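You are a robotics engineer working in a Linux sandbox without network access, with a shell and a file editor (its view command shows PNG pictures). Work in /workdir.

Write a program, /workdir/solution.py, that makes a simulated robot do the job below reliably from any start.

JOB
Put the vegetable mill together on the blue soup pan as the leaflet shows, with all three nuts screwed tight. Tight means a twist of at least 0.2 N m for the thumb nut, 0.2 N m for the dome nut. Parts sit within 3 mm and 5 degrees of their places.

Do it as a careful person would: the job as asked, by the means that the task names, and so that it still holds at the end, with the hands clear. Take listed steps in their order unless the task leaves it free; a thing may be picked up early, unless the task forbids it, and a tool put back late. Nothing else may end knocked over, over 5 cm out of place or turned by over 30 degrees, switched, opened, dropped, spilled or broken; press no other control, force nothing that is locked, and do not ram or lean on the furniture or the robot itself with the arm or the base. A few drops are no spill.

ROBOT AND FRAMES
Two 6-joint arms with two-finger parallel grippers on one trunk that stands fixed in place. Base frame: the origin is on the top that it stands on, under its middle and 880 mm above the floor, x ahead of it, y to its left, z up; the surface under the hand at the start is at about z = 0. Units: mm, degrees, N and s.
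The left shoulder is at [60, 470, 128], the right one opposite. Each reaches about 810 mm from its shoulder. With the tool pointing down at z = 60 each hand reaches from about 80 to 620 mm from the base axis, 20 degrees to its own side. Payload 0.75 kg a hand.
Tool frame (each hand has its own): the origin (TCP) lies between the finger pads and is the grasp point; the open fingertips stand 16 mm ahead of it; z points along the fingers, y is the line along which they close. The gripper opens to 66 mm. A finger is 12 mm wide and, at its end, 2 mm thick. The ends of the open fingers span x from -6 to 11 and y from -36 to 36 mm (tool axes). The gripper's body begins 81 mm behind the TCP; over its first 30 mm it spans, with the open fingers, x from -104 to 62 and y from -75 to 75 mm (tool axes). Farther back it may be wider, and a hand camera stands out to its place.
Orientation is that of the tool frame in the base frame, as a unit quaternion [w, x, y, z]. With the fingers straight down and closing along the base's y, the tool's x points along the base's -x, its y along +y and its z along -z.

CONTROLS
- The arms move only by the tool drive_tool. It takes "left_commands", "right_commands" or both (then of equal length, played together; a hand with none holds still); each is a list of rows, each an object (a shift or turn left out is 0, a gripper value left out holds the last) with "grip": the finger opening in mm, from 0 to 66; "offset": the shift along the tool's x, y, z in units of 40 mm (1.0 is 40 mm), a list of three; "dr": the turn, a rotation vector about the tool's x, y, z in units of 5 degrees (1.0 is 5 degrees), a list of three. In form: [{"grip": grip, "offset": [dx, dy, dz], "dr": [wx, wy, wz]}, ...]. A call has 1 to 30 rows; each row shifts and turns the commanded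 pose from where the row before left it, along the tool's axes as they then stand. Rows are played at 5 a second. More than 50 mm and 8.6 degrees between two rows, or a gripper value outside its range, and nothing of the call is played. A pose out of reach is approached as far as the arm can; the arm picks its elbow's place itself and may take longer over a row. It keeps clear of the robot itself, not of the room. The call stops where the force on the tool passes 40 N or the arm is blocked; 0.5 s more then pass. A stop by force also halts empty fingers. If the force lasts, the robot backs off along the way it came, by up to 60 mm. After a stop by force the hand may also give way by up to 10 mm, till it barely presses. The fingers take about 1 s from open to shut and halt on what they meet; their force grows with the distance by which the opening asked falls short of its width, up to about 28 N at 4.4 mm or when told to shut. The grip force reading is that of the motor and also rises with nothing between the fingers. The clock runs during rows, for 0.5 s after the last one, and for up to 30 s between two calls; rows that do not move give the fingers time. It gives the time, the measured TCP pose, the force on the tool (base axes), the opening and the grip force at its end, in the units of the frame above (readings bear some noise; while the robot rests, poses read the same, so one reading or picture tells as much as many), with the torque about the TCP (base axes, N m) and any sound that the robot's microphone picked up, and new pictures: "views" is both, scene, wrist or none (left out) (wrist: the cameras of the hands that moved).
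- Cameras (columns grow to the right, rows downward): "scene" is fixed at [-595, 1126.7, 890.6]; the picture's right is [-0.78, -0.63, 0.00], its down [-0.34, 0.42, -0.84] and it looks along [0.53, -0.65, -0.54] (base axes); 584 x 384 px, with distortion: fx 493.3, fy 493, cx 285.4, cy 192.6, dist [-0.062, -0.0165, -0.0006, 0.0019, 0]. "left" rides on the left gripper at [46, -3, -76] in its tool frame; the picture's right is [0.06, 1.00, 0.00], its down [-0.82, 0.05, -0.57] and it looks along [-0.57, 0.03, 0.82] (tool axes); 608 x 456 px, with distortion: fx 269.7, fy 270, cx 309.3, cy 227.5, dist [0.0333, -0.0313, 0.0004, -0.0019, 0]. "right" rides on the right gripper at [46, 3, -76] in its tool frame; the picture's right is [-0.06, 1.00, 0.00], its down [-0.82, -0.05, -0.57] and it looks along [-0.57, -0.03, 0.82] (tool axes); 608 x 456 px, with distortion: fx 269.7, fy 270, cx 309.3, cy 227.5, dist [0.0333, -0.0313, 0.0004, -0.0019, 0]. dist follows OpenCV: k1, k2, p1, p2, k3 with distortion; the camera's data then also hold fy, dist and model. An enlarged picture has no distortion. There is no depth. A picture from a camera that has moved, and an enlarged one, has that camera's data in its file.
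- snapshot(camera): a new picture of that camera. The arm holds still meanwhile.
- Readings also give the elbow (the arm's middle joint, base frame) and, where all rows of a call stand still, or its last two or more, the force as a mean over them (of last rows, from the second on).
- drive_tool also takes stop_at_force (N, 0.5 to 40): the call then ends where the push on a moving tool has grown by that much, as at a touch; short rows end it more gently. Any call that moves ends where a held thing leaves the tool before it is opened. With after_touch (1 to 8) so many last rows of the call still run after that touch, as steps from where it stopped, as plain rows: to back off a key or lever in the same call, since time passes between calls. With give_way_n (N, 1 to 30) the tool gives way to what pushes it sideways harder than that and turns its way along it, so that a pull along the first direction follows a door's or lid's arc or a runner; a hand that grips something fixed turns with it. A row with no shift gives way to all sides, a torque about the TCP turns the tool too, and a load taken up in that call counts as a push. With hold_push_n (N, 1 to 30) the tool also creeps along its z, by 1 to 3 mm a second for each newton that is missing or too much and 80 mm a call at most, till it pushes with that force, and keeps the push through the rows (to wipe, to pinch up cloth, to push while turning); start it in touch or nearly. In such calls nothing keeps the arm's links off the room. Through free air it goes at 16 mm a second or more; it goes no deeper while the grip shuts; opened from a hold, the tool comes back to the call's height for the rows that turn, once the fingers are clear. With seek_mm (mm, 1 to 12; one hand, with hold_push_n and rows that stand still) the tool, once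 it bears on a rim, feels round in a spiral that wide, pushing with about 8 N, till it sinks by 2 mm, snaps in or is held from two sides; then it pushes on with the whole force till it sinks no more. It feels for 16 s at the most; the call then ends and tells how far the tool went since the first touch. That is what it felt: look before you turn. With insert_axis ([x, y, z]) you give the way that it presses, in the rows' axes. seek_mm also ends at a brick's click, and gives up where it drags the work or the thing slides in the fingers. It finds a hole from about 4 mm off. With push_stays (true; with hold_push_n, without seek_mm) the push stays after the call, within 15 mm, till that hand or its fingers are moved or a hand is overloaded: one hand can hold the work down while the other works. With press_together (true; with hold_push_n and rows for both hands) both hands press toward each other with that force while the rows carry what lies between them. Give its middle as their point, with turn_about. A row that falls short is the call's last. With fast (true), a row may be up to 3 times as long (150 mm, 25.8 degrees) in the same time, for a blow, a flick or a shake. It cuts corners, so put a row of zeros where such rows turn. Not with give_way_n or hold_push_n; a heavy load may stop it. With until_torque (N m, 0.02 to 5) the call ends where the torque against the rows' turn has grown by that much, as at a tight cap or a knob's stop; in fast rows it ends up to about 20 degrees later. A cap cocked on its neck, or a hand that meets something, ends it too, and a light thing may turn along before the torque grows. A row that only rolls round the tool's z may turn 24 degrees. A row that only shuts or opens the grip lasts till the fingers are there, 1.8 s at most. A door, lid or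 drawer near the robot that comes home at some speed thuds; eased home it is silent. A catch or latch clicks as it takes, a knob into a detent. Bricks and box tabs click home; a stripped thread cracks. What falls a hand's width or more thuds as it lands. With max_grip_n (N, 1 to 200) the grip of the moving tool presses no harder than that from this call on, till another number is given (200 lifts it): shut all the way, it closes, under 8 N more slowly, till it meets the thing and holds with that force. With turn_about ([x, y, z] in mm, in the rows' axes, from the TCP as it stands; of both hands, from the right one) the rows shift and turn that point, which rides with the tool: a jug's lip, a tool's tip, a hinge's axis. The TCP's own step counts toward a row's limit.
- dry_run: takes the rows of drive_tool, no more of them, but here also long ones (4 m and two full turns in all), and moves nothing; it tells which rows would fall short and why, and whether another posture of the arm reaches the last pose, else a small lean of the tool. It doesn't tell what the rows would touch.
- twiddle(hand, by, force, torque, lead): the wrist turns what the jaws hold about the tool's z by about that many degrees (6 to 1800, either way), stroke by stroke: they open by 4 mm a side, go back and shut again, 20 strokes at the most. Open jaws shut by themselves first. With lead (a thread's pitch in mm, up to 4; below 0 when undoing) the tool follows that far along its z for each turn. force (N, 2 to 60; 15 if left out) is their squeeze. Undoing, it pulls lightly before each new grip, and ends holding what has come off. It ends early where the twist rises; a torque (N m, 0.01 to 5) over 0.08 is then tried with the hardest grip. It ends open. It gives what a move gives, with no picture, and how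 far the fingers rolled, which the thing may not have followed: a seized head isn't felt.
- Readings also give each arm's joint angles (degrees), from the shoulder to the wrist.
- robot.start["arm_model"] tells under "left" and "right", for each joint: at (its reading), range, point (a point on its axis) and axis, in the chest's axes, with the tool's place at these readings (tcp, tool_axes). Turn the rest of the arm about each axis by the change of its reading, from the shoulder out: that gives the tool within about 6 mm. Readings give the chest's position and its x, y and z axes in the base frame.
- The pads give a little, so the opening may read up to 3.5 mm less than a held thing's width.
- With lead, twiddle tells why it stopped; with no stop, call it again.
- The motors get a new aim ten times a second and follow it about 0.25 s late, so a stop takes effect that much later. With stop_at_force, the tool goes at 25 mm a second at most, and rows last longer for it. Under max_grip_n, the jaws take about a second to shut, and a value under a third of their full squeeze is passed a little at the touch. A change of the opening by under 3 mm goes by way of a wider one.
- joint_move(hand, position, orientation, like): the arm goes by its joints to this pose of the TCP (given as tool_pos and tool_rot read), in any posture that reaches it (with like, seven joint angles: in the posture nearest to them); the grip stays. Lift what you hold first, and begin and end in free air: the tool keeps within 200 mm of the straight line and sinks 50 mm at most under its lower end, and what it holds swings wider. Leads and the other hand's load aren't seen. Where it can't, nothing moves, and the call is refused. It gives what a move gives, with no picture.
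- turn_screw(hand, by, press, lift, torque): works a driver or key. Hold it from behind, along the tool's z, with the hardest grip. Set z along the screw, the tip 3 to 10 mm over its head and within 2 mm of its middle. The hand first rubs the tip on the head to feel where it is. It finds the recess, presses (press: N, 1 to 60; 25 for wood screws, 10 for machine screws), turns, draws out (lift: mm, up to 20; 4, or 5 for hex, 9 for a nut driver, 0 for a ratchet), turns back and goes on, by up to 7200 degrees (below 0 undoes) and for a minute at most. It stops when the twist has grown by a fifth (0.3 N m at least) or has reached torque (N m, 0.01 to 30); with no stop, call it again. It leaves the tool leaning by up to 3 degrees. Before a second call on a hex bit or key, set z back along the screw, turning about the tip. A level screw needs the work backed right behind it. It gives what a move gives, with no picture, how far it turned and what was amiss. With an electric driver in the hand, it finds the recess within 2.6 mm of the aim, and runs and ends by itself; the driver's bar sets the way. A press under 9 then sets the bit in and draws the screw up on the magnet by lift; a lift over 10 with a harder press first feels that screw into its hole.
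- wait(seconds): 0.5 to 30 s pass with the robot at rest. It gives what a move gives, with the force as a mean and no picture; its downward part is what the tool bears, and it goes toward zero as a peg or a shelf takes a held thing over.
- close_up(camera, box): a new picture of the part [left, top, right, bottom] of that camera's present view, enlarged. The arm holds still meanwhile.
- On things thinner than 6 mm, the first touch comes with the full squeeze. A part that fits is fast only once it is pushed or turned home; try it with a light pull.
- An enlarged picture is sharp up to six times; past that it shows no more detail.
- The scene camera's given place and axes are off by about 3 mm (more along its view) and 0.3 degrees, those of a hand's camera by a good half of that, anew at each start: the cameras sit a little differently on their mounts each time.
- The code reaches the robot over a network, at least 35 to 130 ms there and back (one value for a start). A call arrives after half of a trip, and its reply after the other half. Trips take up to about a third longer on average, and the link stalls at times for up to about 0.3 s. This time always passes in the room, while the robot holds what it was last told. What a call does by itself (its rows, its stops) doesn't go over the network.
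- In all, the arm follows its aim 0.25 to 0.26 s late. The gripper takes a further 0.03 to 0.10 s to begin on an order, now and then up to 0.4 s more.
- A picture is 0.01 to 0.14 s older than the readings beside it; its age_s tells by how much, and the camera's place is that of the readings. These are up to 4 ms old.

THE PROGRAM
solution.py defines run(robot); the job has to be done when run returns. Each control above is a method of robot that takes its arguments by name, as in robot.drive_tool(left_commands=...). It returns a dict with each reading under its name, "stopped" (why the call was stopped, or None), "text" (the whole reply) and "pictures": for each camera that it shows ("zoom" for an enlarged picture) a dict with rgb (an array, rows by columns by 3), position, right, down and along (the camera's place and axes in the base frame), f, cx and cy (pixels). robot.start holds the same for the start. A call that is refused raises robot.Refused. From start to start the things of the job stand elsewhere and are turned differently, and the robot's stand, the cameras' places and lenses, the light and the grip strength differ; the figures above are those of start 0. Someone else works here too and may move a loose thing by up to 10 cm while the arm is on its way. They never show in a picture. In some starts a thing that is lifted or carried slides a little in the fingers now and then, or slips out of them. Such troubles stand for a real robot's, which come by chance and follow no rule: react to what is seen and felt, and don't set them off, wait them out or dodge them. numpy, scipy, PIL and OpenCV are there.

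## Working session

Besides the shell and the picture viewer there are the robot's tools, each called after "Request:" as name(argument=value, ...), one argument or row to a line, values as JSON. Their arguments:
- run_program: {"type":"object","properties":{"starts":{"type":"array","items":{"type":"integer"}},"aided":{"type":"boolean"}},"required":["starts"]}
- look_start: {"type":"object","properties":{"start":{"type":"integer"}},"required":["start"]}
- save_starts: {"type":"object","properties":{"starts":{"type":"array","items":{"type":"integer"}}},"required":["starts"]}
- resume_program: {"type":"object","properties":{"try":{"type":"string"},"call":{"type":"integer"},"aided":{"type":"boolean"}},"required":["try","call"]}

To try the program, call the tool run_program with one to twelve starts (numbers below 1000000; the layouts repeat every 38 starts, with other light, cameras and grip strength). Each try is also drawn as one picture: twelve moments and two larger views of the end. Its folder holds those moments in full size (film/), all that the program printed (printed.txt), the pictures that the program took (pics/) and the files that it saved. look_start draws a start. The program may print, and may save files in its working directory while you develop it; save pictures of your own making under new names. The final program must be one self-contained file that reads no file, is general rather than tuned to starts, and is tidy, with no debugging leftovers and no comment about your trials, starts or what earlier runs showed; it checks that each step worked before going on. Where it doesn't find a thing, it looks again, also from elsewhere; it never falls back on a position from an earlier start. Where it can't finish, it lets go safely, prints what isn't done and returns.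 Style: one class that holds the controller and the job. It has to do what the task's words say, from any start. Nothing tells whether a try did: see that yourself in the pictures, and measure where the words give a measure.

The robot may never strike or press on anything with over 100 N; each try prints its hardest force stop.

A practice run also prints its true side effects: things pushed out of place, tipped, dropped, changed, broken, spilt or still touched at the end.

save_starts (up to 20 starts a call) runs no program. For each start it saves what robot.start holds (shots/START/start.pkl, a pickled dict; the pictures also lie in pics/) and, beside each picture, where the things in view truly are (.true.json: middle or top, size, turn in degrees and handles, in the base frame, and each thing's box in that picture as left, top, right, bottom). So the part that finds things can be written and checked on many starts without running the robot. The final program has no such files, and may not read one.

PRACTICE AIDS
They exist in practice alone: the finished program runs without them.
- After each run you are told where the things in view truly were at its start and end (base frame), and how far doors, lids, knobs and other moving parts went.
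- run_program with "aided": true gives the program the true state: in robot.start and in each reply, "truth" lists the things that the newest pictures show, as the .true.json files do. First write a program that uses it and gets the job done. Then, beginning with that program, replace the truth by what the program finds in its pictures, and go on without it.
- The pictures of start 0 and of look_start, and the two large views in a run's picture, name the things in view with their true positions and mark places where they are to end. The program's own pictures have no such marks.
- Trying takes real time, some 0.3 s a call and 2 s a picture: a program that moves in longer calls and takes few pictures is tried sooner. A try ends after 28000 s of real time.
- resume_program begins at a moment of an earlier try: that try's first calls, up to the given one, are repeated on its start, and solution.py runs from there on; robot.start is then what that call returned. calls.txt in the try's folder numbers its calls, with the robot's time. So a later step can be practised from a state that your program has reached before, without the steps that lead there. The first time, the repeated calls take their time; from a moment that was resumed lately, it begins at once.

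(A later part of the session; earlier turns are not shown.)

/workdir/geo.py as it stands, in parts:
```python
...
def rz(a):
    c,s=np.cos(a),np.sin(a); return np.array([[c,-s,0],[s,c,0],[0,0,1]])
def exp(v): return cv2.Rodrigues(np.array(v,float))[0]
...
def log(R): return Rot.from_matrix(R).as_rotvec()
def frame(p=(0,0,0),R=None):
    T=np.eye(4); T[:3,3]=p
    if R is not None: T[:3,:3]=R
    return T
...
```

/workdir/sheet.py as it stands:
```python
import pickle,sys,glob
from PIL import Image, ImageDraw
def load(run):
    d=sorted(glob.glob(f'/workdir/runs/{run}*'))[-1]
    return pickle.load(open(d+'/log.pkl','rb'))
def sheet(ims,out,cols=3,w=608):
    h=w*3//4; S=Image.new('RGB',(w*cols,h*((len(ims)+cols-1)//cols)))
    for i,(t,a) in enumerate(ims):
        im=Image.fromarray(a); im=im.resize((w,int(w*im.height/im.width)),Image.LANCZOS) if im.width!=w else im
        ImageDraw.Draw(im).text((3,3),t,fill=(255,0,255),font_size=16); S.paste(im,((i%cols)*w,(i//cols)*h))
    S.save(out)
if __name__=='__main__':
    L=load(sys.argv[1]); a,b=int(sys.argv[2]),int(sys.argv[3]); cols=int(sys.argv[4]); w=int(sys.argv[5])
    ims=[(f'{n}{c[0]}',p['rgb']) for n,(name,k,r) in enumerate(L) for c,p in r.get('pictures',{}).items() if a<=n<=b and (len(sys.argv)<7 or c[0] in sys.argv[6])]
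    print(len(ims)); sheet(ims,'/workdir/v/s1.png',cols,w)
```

View /workdir/v/s1.png

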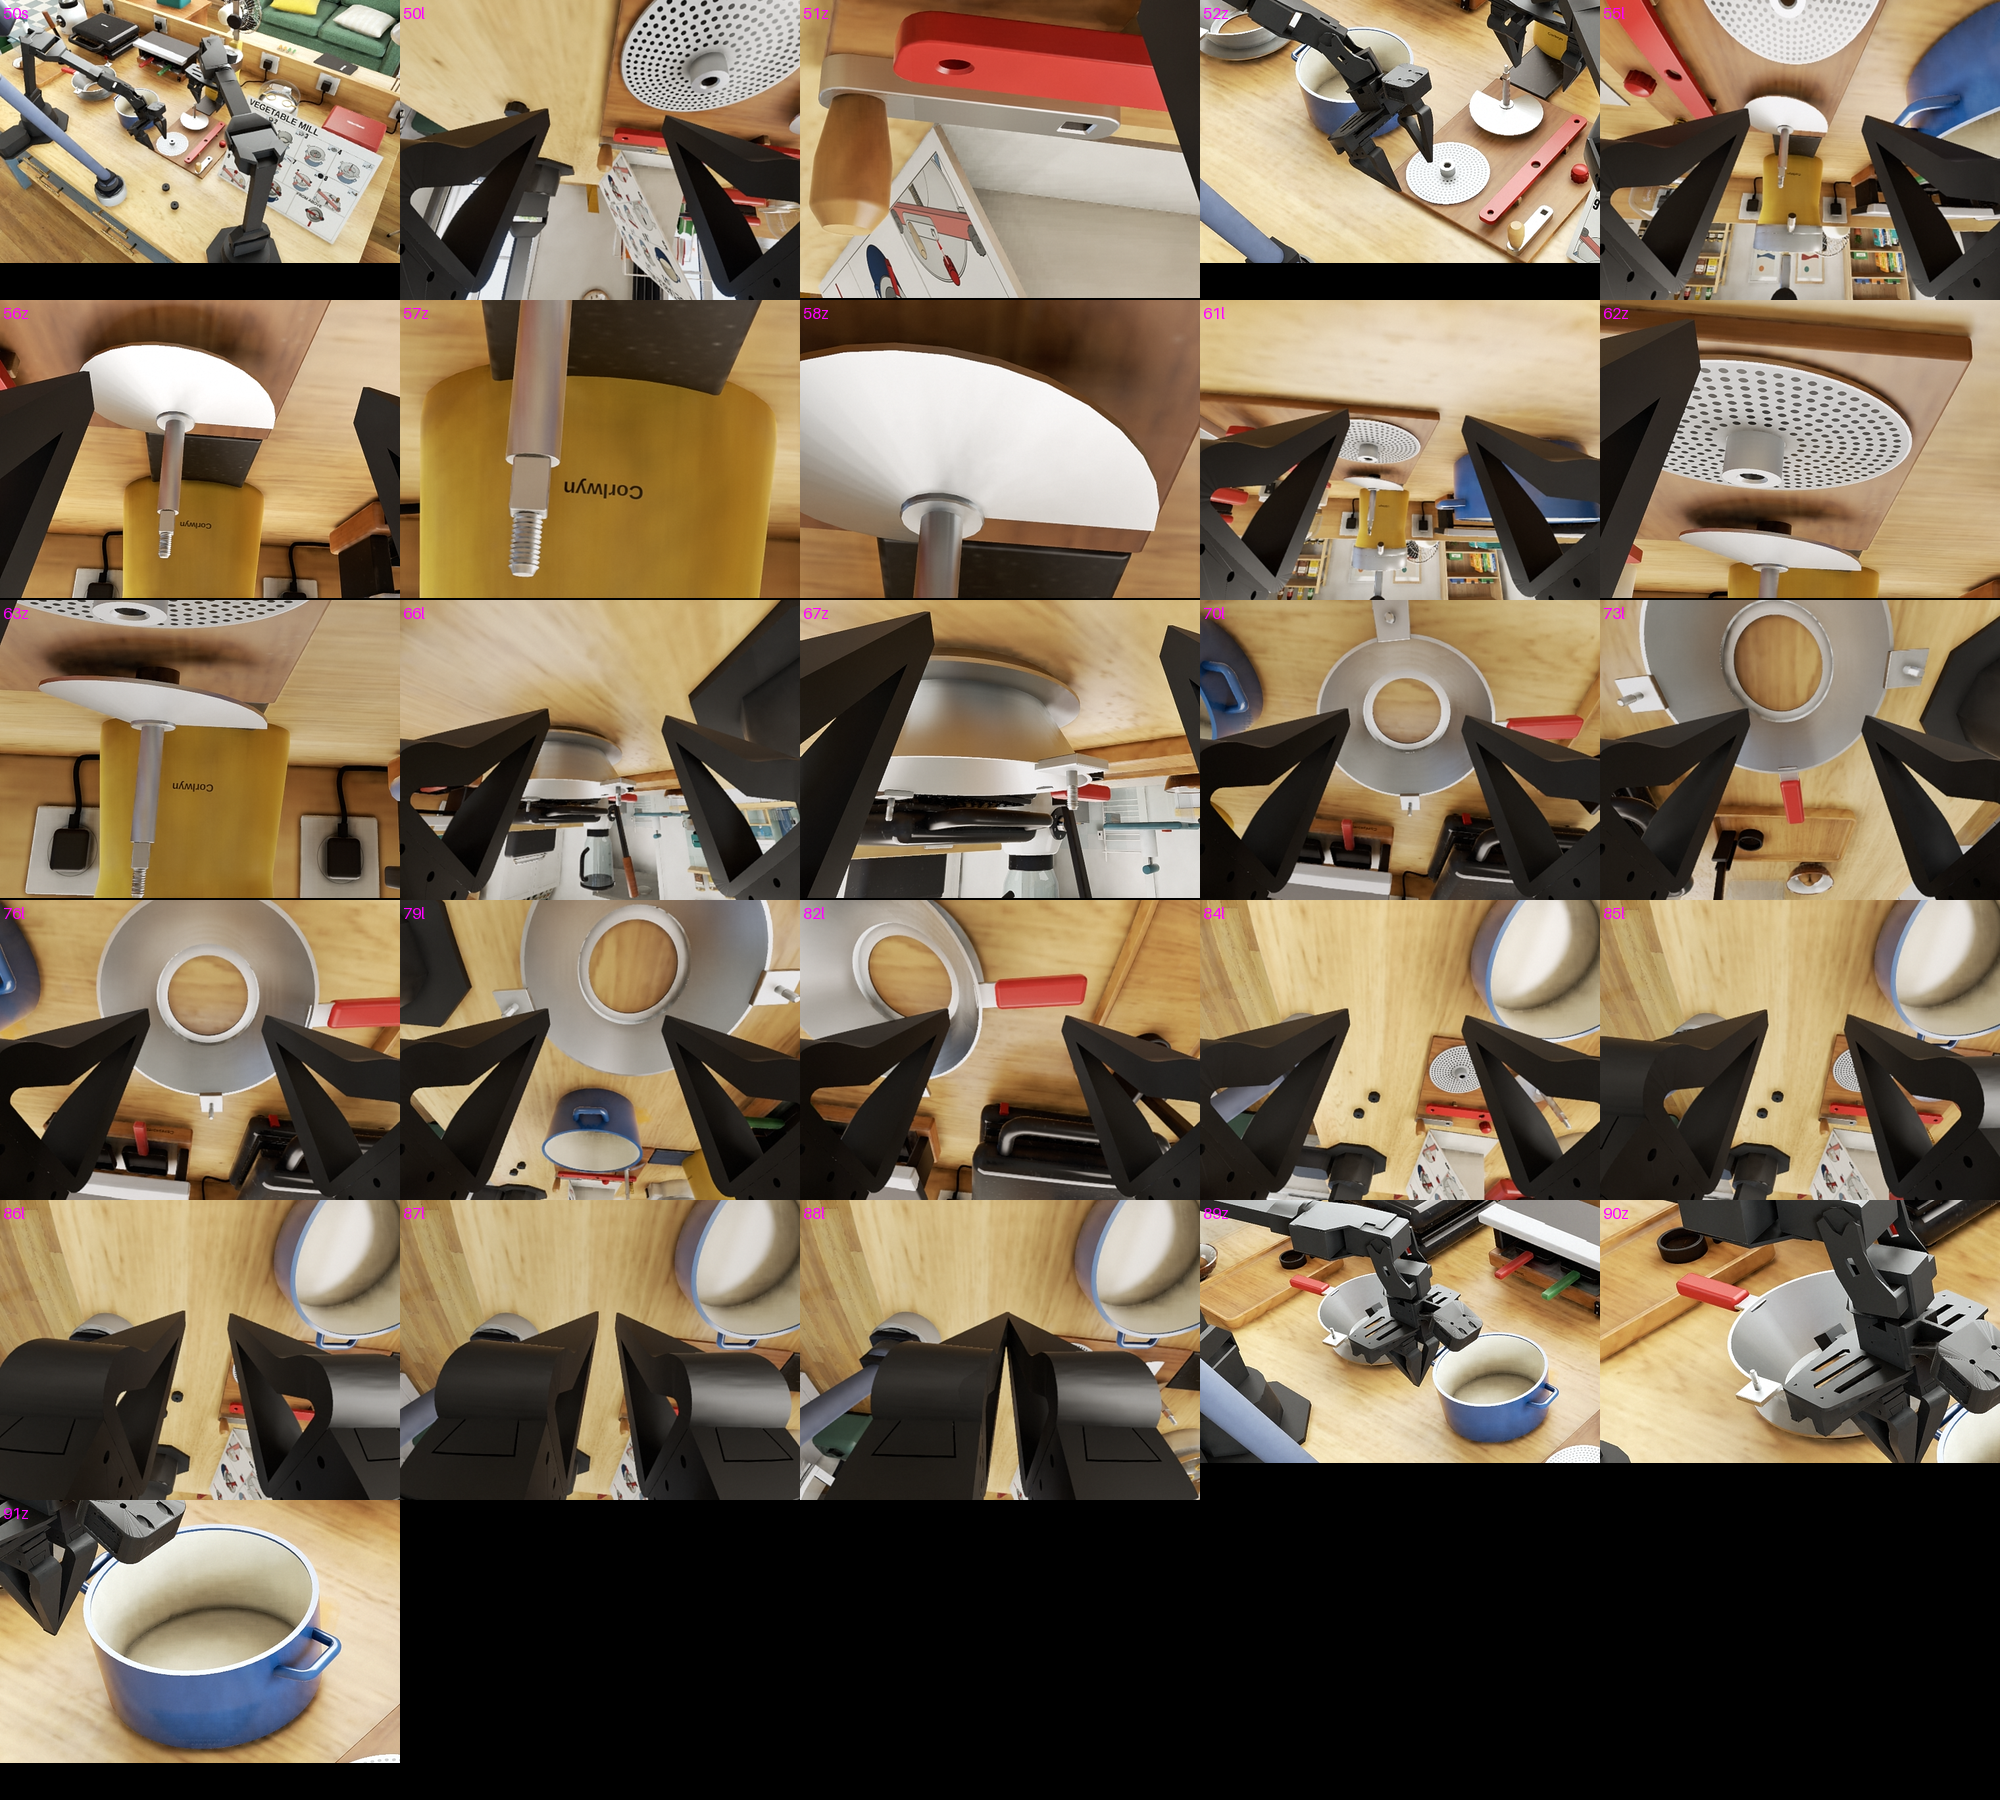

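```bash
cd /workdir
cat > vis.py <<'E'
import numpy as np, cv2
from types import SimpleNamespace as NS
from geo import *
def camera(pic):
    R=np.array([pic['right'],pic['down'],pic['along']],float).T; U,_,V=np.linalg.svd(R)
    return frame(pic['position'],U@V)
class View:
    def __init__(s,pic):
        s.rgb=pic['rgb']; s.H,s.W=s.rgb.shape[:2]
        s.f=np.array([pic['f'],pic.get('fy',pic['f'])]); s.c=np.array([pic['cx'],pic['cy']]); s.dist=np.array(pic.get('dist',np.zeros(5)),float)
        s.T=camera(pic); s.img=cv2.GaussianBlur(s.rgb.astype(np.float32),(0,0),.7); s._fld={}
    def pix(s,X):
        z=np.maximum(X[...,2],1); x=X[...,0]/z; y=X[...,1]/z; r=np.minimum(x*x+y*y,2.4); k1,k2,p1,p2,k3=s.dist
        g=1+r*(k1+r*(k2+r*k3))
        return np.stack([x*g+2*p1*x*y+p2*(r+2*x*x),y*g+p1*(r+2*y*y)+2*p2*x*y],-1)*s.f+s.c
    def project(s,X,T=None):
        T=s.T if T is None else T
        return s.pix((X-T[:3,3])@T[:3,:3])
    def field(s,sig):
        if sig not in s._fld:
            gx=cv2.Sobel(s.img,-1,1,0,scale=1/8); gy=cv2.Sobel(s.img,-1,0,1,scale=1/8)
            a,b,c=(gx*gx).sum(2),(gy*gy).sum(2),(gx*gy).sum(2)
            v=np.dstack([a-b,2*c])/(a+b+100)[...,None]
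            s._fld[sig]=cv2.GaussianBlur(v,(0,0),sig)
        return s._fld[sig]
# ---- shapes
def ring(r,z,n=60,c=(0,0),a0=0,a1=2*np.pi):
    a=a0+(np.arange(n)+.5)/n*(a1-a0); co,si=np.cos(a),np.sin(a)
    return np.c_[c[0]+r*co,c[1]+r*si,z+0*a,-si,co,0*a]
def seg(a,b,n=10):
    a=np.array(a,float); d=np.array(b)-a
    return np.c_[a+np.outer((np.arange(n)+.5)/n*.9+.05,d),np.tile(d/np.linalg.norm(d),(n,1))]
def flank(eye,r0,z0,r1,z1,n=10,c=(0,0)):
    e=eye-[c[0],c[1],0]; k=(r1-r0)/(z1-z0); co=(r0+k*(e[2]-z0))/max(np.hypot(e[0],e[1]),1e-6); out=[]
    for sg in (1,-1):
        a=np.arctan2(e[1],e[0])+sg*np.arccos(np.clip(co,-1,1)); u=np.array([np.cos(a),np.sin(a)])
        out.append(seg([*(c+r0*u),z0],[*(c+r1*u),z1],n)*(np.nan if abs(co)>.97 else 1))
    return np.vstack(out)
def lathe(profile,c=(0,0)): return [(*c,*a,*b) for a,b in zip(profile,profile[1:])]
def box(lo,hi): return np.array([[-1,0,0,-lo[0]],[0,-1,0,-lo[1]],[0,0,-1,-lo[2]],[1,0,0,hi[0]],[0,1,0,hi[1]],[0,0,1,hi[2]]],float)
def hidden(X,eye,cones,blocks,gap=.8):
    d=eye-X; L=np.linalg.norm(d,axis=1,keepdims=True); d=d/L; X=X+gap*d; out=np.zeros(len(X),bool)
    with np.errstate(all='ignore'):
        if len(cones):
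            cx,cy,r0,z0,r1,z1=np.array(cones,float).T; z1=np.where(z1==z0,z0+1e-3,z1)
            x,y,z=X[:,:1]-cx,X[:,1:2]-cy,X[:,2:]-z0; k=(r1-r0)/(z1-z0); r=r0+k*z; dr=k*d[:,2:]
            A=d[:,:1]**2+d[:,1:2]**2-dr*dr; B=x*d[:,:1]+y*d[:,1:2]-r*dr; C=x*x+y*y-r*r; root=np.sqrt(B*B-A*C)
            for t in ((-B+root)/A,(-B-root)/A):
                w=(z+t*d[:,2:])/(z1-z0); out|=((t>0)&(t<L)&(w>=0)&(w<=1)).any(1)
        for P in blocks:
            num=P[:,3]-X@P[:,:3].T; den=d@P[:,:3].T; t=num/den
            out|=np.maximum(np.where(den<0,t,0).max(1),0)<np.minimum(np.where(den>=0,t,1e9).min(1),L[:,0])
    return out
def candidates(v,u,n,reach,K=4):
    t=np.c_[-n[:,1],n[:,0]]; s=np.arange(-reach-2,reach+2.1,.5,dtype=np.float32)
    P=0
    for w in (-1.5,0,1.5):
        m=((u+w*t)[:,None]+s[None,:,None]*n[:,None]).astype(np.float32)
        P=P+cv2.remap(v.img,m[...,0],m[...,1],cv2.INTER_CUBIC,borderMode=cv2.BORDER_REPLICATE)/3
    g=np.linalg.norm(P[:,2:]-P[:,:-2],axis=2); a,b,c=g[:,:-2],g[:,1:-1],g[:,2:]
    pk=np.where((b>a)&(b>=c),b,0); off=s[2:-2]+.25*(a-c)/np.minimum(a-2*b+c,-1e-6)
    ix=np.argsort(-pk,1)[:,:K]
    return np.take_along_axis(off,ix,1),np.take_along_axis(pk,ix,1)
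def draw(v,pts,scale=1,box=None):
    im=v.rgb.copy(); o=np.zeros(2)
    if box: im=im[box[1]:box[3],box[0]:box[2]]; o=np.array(box[:2])
    im=cv2.resize(im,None,fx=scale,fy=scale,interpolation=cv2.INTER_CUBIC)
    for u,col in pts:
        for p in u:
            if np.isfinite(p).all(): cv2.circle(im,tuple(int(x) for x in (((p-o+.5)*scale-.5)*16)),int(16*(1 if scale>1 else .7)),col,-1,cv2.LINE_AA,4)
    return im
E
cat > parts.py <<'E'
from vis import *
P0=dict(pan_ri=83.5,pan_rb=82,pan_zb=2,pan_hz=68,pan_hy=23,pan_hr=3.5,
 disc_t=2.5,hub_r=10,hub_c=5.5,hub_b=4.3,
 bar_hx=110,bar_hr=4.5,bar_cr=7.5,bar_b=3.5,bar_cb=6.5,
 bowl_r=96,bowl_ri=93.5,bowl_z=72,led_r=50,led_z=6,led_ro=61,led_z2=14,led_r2=63,fl_r=92,fl_z=14,fl_z0=11,lug_y=15,lug_x0=94,lug_z=74,lug_z0=70,stud_r=3,stud_x=110,
 h_y0=108,h_y1=188,h_w=13,h_z=76,h_z0=62,
 pad_cr=12,pad_cz=30,pad_r=6,pad_z1=74,pad_z2=86,pad_s=4,pad_tr=3,pad_b0=10,pad_b1=28)
def pan(p,eye):
    E=[ring(88,85,120),ring(p.pan_ri,85,120),flank(eye,p.pan_rb,5,p.pan_rb+(87-p.pan_rb)*.9,75,14)]
    for sg in (1,-1):
        E+=[flank_x(eye,sg*(116.5-p.pan_hr),p.pan_hz,p.pan_hr,15)]
    return E,lathe([(0,3),(p.pan_rb-3,3),(p.pan_ri-.3,84.7),(87.7,84.7),(p.pan_rb-.5,0)]),[]
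def flank_x(eye,x,z,r,half):
    d=np.array([eye[0]-x,eye[2]-z]); a=np.arctan2(d[1],d[0]); b=np.arccos(r/np.linalg.norm(d))
    return np.vstack([seg([x+r*np.cos(t),-half,z+r*np.sin(t)],[x+r*np.cos(t),half,z+r*np.sin(t)],10) for t in (a+b,a-b)])
def disc(p,eye):
    return [ring(60,p.disc_t,100),ring(p.hub_r,18,24),ring(p.hub_b,17,16),flank(eye,p.hub_r,p.disc_t+2,p.hub_r,17,5)],lathe([(59.7,0),(59.7,p.disc_t-.2),(p.hub_r-.3,p.disc_t-.2),(p.hub_r-.3,17.8),(p.hub_c,17.8)]),[]
def bar(p,eye):
    E=[]
    for sg in (1,-1):
        E+=[seg([-116,13*sg,z],[116,13*sg,z],40) for z in (8,0)]+[seg([122*sg,-7,z],[122*sg,7,z],5) for z in (8,0)]+[ring(p.bar_hr,8,14,(sg*p.bar_hx,0))]
    return E+[ring(p.bar_cr,8,20)],[],[box([-121.8,-12.8,0],[121.8,12.8,7.8])]
def board(p,eye):
    E=[]
    for sg in (1,-1):
        E+=[seg([-125,137.5*sg,9],[125,137.5*sg,9],30),seg([125*sg,-137.5,9],[125*sg,137.5,9],30)]
    return E,[],[]
def bowl(p,eye):
    E=[ring(p.bowl_r,p.bowl_z,120),ring(p.bowl_ri,p.bowl_z,120),ring(p.led_r,p.led_z,80),ring(p.led_r2,p.led_z2,80),ring(p.fl_r,p.fl_z,80),ring(p.fl_r,p.fl_z0,80)]
    C=lathe([(p.led_r+.3,0),(p.led_r+.3,p.led_z-.3),(p.led_ro,p.led_z-.3),(p.led_r2+.3,p.led_z2-.3),(p.bowl_ri+.3,p.bowl_z-.3),(p.bowl_r-.3,p.bowl_z-.3),(p.led_r2+3,p.fl_z-.3),(p.fl_r-.3,p.fl_z-.3),(p.fl_r-.3,p.fl_z0)]); B=[]
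    for sg in (1,-1):
        E+=[seg([sg*123,-p.lug_y,p.lug_z],[sg*123,p.lug_y,p.lug_z],8),seg([sg*p.lug_x0,-p.lug_y,p.lug_z],[sg*p.lug_x0,p.lug_y,p.lug_z],8)]+[seg([sg*p.lug_x0,y,p.lug_z],[sg*123,y,p.lug_z],8) for y in (p.lug_y,-p.lug_y)]
        E+=[flank(eye,p.stud_r,p.lug_z+3,p.stud_r,92,5,np.array([sg*p.stud_x,0]))]
        E+=[seg([sg*p.h_w,-p.h_y0-5,z],[sg*p.h_w,-p.h_y1+5,z],14) for z in (p.h_z,p.h_z0)]
        B+=[box([min(sg*p.lug_x0,sg*123)+.2,-p.lug_y+.2,p.lug_z0],[max(sg*p.lug_x0,sg*123)-.2,p.lug_y-.2,p.lug_z-.2])]
    E+=[seg([-8,-y,z],[8,-y,z],5) for y in (p.h_y0,p.h_y1) for z in (p.h_z,p.h_z0)]
    return E,C,B+[box([-p.h_w+.2,-p.h_y1+.2,p.h_z0],[p.h_w-.2,-p.h_y0-.2,p.h_z-.2])]
def paddle(p,eye):
    E=[ring(p.pad_cr,p.pad_cz,24),flank(eye,p.pad_r,p.pad_cz+3,p.pad_r,p.pad_z1,12),ring(p.pad_r,p.pad_z1,16),flank(eye,p.pad_tr,p.pad_z2+1,p.pad_tr,98,4)]
    b=ring(56,0,70,a0=p.pad_a0,a1=p.pad_a1); b[:,2]=p.pad_b0+(p.pad_b1-p.pad_b0)*(np.arange(70)+.5)/70
    return E+[b],lathe([(p.pad_cr-.3,p.pad_cz-.3),(p.pad_r-.3,p.pad_cz-.3),(p.pad_r-.3,p.pad_z1-.3),(p.pad_s,p.pad_z1-.3),(p.pad_s,p.pad_z2),(p.pad_tr-.3,p.pad_z2),(p.pad_tr-.3,99.7),(0,99.7)]),[]
P0.update(pad_a0=-np.pi/2,pad_a1=-2*np.pi)
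MODEL={'enamel soup pan':pan,'sieve disc':disc,'cross bar':bar,'mill parts board':board,'mill bowl':bowl,'mill paddle':paddle}
def truth_pose(x):
    R=rz(np.radians(x['yaw'])); p=np.array([*x['centre'][:2],x['foot_top_z'][0]])
    if x['name']=='mill bowl': p=p+R@[0,46,0]
    return frame(p,R)
E
cat > ba.py <<'E'
import pickle,glob,sys,time
from parts import *
np.set_printoptions(precision=2,suppress=True,linewidth=200)
def load(run):
    d=sorted(glob.glob(f'/workdir/runs/{run}*'))[-1]; L=pickle.load(open(d+'/log.pkl','rb')); st=int(d.split('start')[1])
    L=[l[-3:] for l in L]; out=[]; last=None
    for n,(name,k,r) in enumerate(L):
        if 'left_tool_pos' in r: last=r
        for c,p in r.get('pictures',{}).items():
            v=View(p); v.cam=k['camera'] if c=='zoom' else c; v.zoom=c=='zoom'; v.n=n; v.r=last; v.T0=v.T.copy(); out.append(v)
    T={}
    for c in ('scene','left','right'):
        for x in __import__('json').load(open(f'/workdir/shots/{st%38}/pics/000_{c}.true.json'))['things']:
            if x['name'] in MODEL: T[x['name']]=truth_pose(x)
    return out,T
def fingermask(v):
    if v.cam=='scene': return np.zeros((v.H,v.W),bool)
    g=v.img.max(2); m=(g<75).astype(np.uint8); m=cv2.morphologyEx(m,cv2.MORPH_OPEN,np.ones((13,13),np.uint8))
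    return cv2.dilate(m,np.ones((9,9),np.uint8))>0
def samples(v,objs,p,T):
    out=[];occ=[]
    for name,O in objs.items():
        eye=O[:3,:3].T@(T[:3,3]-O[:3,3]); E,C,B=MODEL[name](p,eye); E=np.vstack(E)
        out.append(np.c_[E[:,:3]@O[:3,:3].T+O[:3,3],E[:,3:]@O[:3,:3].T,np.full(len(E),len(occ))]); occ.append((O,eye,C,B))
    return np.vstack(out),occ
def visible(v,S,occ,T):
    if not hasattr(v,'mask'): v.mask=fingermask(v)
    u=v.project(S[:,:3],T); ok=np.isfinite(u).all(1)&(((S[:,:3]-T[:3,3])@T[:3,2])>20)
    ok&=(u[:,0]>4)&(u[:,0]<v.W-5)&(u[:,1]>4)&(u[:,1]<v.H-5)
    ok[ok]=~v.mask[u[ok,1].astype(int),u[ok,0].astype(int)]
    for O,eye,C,B in occ: ok[ok]=~hidden((S[ok,:3]-O[:3,3])@O[:3,:3],eye,C,B)
    return ok
def jac(v,S,T):
    X=S[:,:3]; u=v.project(X,T); D=np.stack([(v.project(X+.05*e,T)-u)/.05 for e in np.eye(3)],-1)
    t=np.einsum('nij,nj->ni',D,S[:,3:6]); t/=np.linalg.norm(t,axis=1,keepdims=True)
    return u,np.c_[t[:,1],-t[:,0]],D
def nudge(T,d,o): 
    R=exp(d[3:]); return frame(R@(T[:3,3]-o)+o+d[:3],R@T[:3,:3])
def coarse(v,objs,p,sd,rng):
    S,occ=samples(v,objs,p,v.T); S=S[visible(v,S,occ,v.T)]
    if len(S)<30: return False
    S=S[rng.permutation(len(S))[:400]]; u,n,D=jac(v,S,v.T); o=v.T[:3,3]
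    J=-np.concatenate([D,np.cross((S[:,:3]-o)[:,None],D)],2); w=np.c_[n[:,0]**2-n[:,1]**2,2*n[:,0]*n[:,1]]
    Z=rng.normal(size=(3000,6))*sd
    for i,sig in enumerate((6,4,3,2,1.5)):
        U=np.rint(u+np.einsum('nij,mj->mni',J,Z)).astype(int); F=v.field(sig)*~v.mask[...,None]
        sc=(F[np.clip(U[...,1],0,v.H-1),np.clip(U[...,0],0,v.W-1)]*w).sum((1,2))
        best=Z[np.argsort(-sc)[:40]]
        Z=np.vstack([best,best[rng.integers(0,40,1000)]+rng.normal(size=(1000,6))*sd*.3*.6**i])
    v.T=nudge(v.T,best[0],o); return True
def lin(v,objs,p,sig,keys=()):
    S,occ=samples(v,objs,p,v.T); ok=visible(v,S,occ,v.T); S0=S; S=S[ok]
    if len(S)<10: return None
    u,n,D=jac(v,S,v.T); g=np.einsum('ni,nij->nj',n,D)
    off,pk=candidates(v,u,n,int(3*sig+1))
    w=pk**2/(pk**2+64)*np.exp(-off**2/2/sig**2); w=w/(w.sum(1,keepdims=True)+.25); W=w.sum(1); r=(w*off).sum(1)/(W+1e-9)
    Jc=-np.c_[g,np.cross(S[:,:3]-v.T[:3,3],g)]
    Jp=[]
    for k in keys:
        q=NS(**vars(p)); setattr(q,k,getattr(p,k)+.01); Jp.append(np.nan_to_num((g*(samples(v,objs,q,v.T)[0][ok,:3]-S[:,:3])).sum(1)/.01))
    Jo=np.zeros((len(S),6*len(objs)))
    for i,O in enumerate(objs.values()):
        m=S[:,6]==i; Jo[m,6*i:6*i+6]=np.c_[g,np.cross(S[:,:3]-O[:3,3],g)][m]
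    v.u=u; v.good=((np.abs(off)<1)&(pk>5)).any(1)
    return Jc,Jo,np.array(Jp).T.reshape(len(S),len(keys)),r,W
def refine(v,objs,p,sigs=(3,3,2,2,1.5,1.5,1,1,1,1)):
    for sig in sigs:
        L=lin(v,objs,p,sig)
        if L is None: return 0
        J,_,_,r,W=L; H=(J.T*W)@J/sig**2+np.diag([.05]*3+[2000]*3)
        v.T=nudge(v.T,1.5*np.linalg.solve(H,(J.T*W)@r/sig**2),v.T[:3,3])
    return v.good.mean()
def over(v,scale=1,box=None): return draw(v,[(v.u[v.good],(0,255,0)),(v.u[~v.good],(255,0,255))],scale,box)
if __name__=='__main__':
    from sheet import sheet
    rng=np.random.default_rng(0); p=NS(**P0)
    V,objs=load('009_start0'); ims=[]
    for v in V:
        t=time.time()
        sd=np.array([5,5,5,.04,.04,.04])
        coarse(v,objs,p,sd,rng); coarse(v,objs,p,sd/2,rng); q=refine(v,objs,p)
        print(v.n,v.cam,round(q,2),v.T[:3,3]-v.T0[:3,3],np.degrees(log(v.T[:3,:3]@v.T0[:3,:3].T)),round(time.time()-t,1))
        if v.n in (5,11,15,21,33,38): ims.append((str(v.n),over(v)))
    sheet(ims,'v/s1.png',3)
E
python3 ba.py
```

```text
5 left 0.85 [-2.15 -2.88  3.94] [-1.17  0.54  1.55] 0.4
6 left 0.69 [-4.44 -1.7   1.68] [-1.2   0.17  1.76] 0.4
7 left 0.82 [-4.92  0.26  0.95] [-1.24 -0.09  1.66] 0.4
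8 left 0.84 [-3.44  2.31  1.17] [-1.39 -0.33  1.72] 0.4
9 left 0.73 [-3.86  0.34  4.81] [-2.06 -0.55  1.37] 0.4
10 left 0.72 [-0.92  0.1   4.48] [-1.76  0.11  1.33] 0.4
11 left 0.67 [-4.56 -3.11  2.7 ] [-0.92  0.34  1.79] 0.4
12 left 0.81 [-5.14 -0.87  1.42] [-1.11  0.32  1.8 ] 0.4
13 left 0.73 [-4.12 -2.09  0.08] [-1.12  0.29  1.42] 0.4
14 left 0.61 [-4.91  1.11  0.91] [-1.69 -0.01  1.05] 0.4
15 left 0.63 [-3.79 -1.63  0.64] [-1.26  0.22  1.62] 0.4
16 left 0.68 [-3.02 -1.62  2.49] [-1.32  0.38  1.42] 0.4
17 left 0.86 [-3.38 -2.9   2.25] [-1.32  0.47  1.65] 0.4
18 left 0.77 [-4.95 -1.4   0.98] [-1.3   0.18  1.15] 0.4
19 left 0.71 [-3.7  -0.95 -1.36] [-1.33 -0.75  1.36] 0.4
20 left 0.63 [4.15 3.99 8.57] [-3.22 -0.27  2.38] 0.4
21 left 0.54 [ 7.7  -4.39  8.35] [-0.43  1.17  1.47] 0.4
22 left 0.62 [2.18 4.74 4.97] [-2.72 -0.86  2.73] 0.4
23 left 0.66 [-2.6   4.08  2.33] [-1.78 -1.29  1.67] 0.4
24 left 0.63 [-4.    5.52 -3.62] [-1.29 -0.51  1.41] 0.4
25 left 0.62 [-4.22  6.66 -2.74] [-1.27 -0.65  1.59] 0.4
26 left 0.61 [-2.71 11.31 -3.61] [-1.43 -0.17  3.38] 0.3
27 left 0.66 [ 0.45 -4.68  9.27] [-1.41 -1.3   0.24] 0.3
28 left 0.7 [-4.32  6.1  -0.09] [-1.13 -0.79  2.5 ] 0.4
31 right 0.77 [-1.62  8.37 -1.82] [ 1.22  0.39 -2.66] 0.4
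32 right 0.63 [-5.69  3.75 -9.05] [ 2.48  0.06 -2.71] 0.4
33 right 0.73 [-8.98  2.07 -5.15] [ 2.04  0.4  -2.91] 0.4
34 right 0.74 [-4.6   7.54 -4.13] [ 1.33  0.44 -3.03] 0.4
35 right 0.69 [-3.07  5.56 -2.55] [ 1.72  0.9  -2.85] 0.4
36 right 0.76 [-8.19  5.38 -6.75] [ 1.65  0.6  -3.15] 0.4
37 right 0.78 [-7.13  8.98 -6.81] [ 1.25  0.45 -3.33] 0.4
38 right 0.68 [-2.54  5.82 -4.87] [ 1.41  0.65 -2.44] 0.4
39 right 0.76 [-8.32  3.61 -7.26] [ 1.85  0.52 -2.79] 0.4
40 right 0.68 [-6.48  4.88 -4.16] [ 1.86  0.14 -2.59] 0.4
41 right 0.68 [-6.67 -1.49 -5.39] [ 2.17  0.43 -2.58] 0.4
42 right 0.74 [-1.25  6.61 -3.21] [ 1.24  0.29 -3.08] 0.3
43 right 0.7 [-6.83  4.5  -4.9 ] [ 1.62  0.45 -3.4 ] 0.4
44 right 0.81 [-9.51  8.21 -6.56] [ 1.77  0.25 -3.07] 0.4
45 right 0.71 [-11.51   7.15 -10.26] [ 2.09 -0.02 -2.28] 0.4
```

View /workdir/v/s1.png

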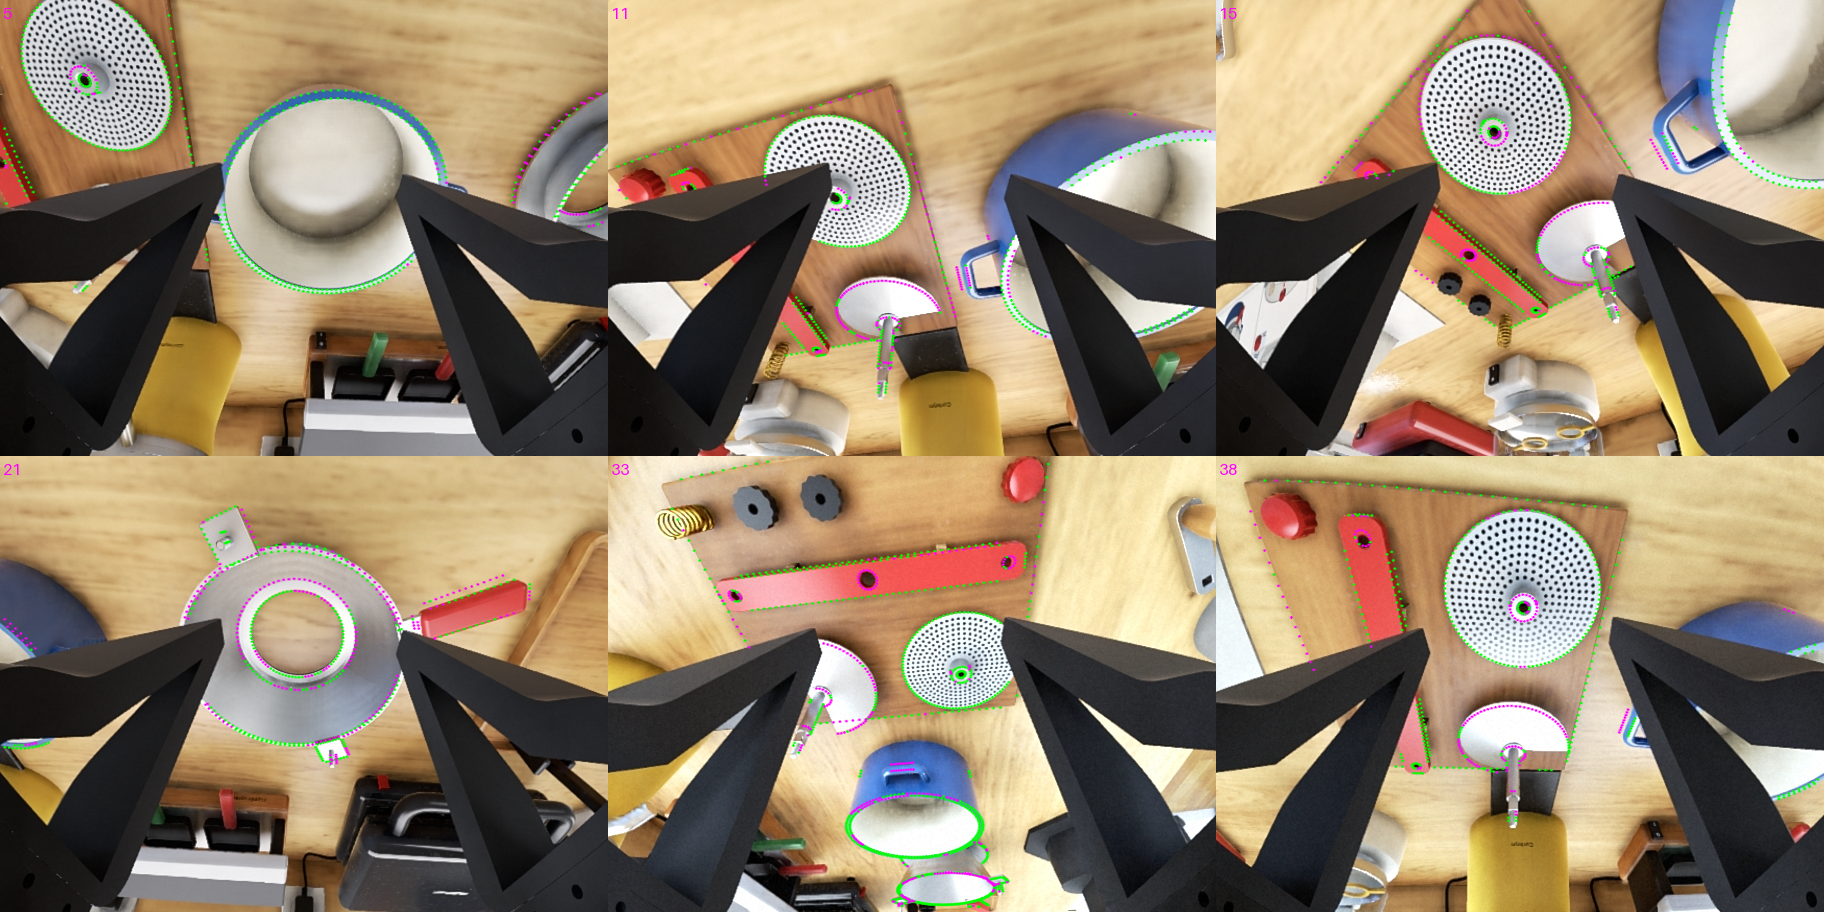

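```bash
cd /workdir; ls; wc -l *.py
```

```text
__pycache__
ba.py
ctl.py
dev.py
geo.py
kin.py
parts.py
pics
runs
sheet.py
shots
solution.py
start0
v
vis.py
   84 ba.py
   86 ctl.py
   50 dev.py
   32 geo.py
   31 kin.py
   47 parts.py
   15 sheet.py
   32 solution.py
   71 vis.py
  448 total
```

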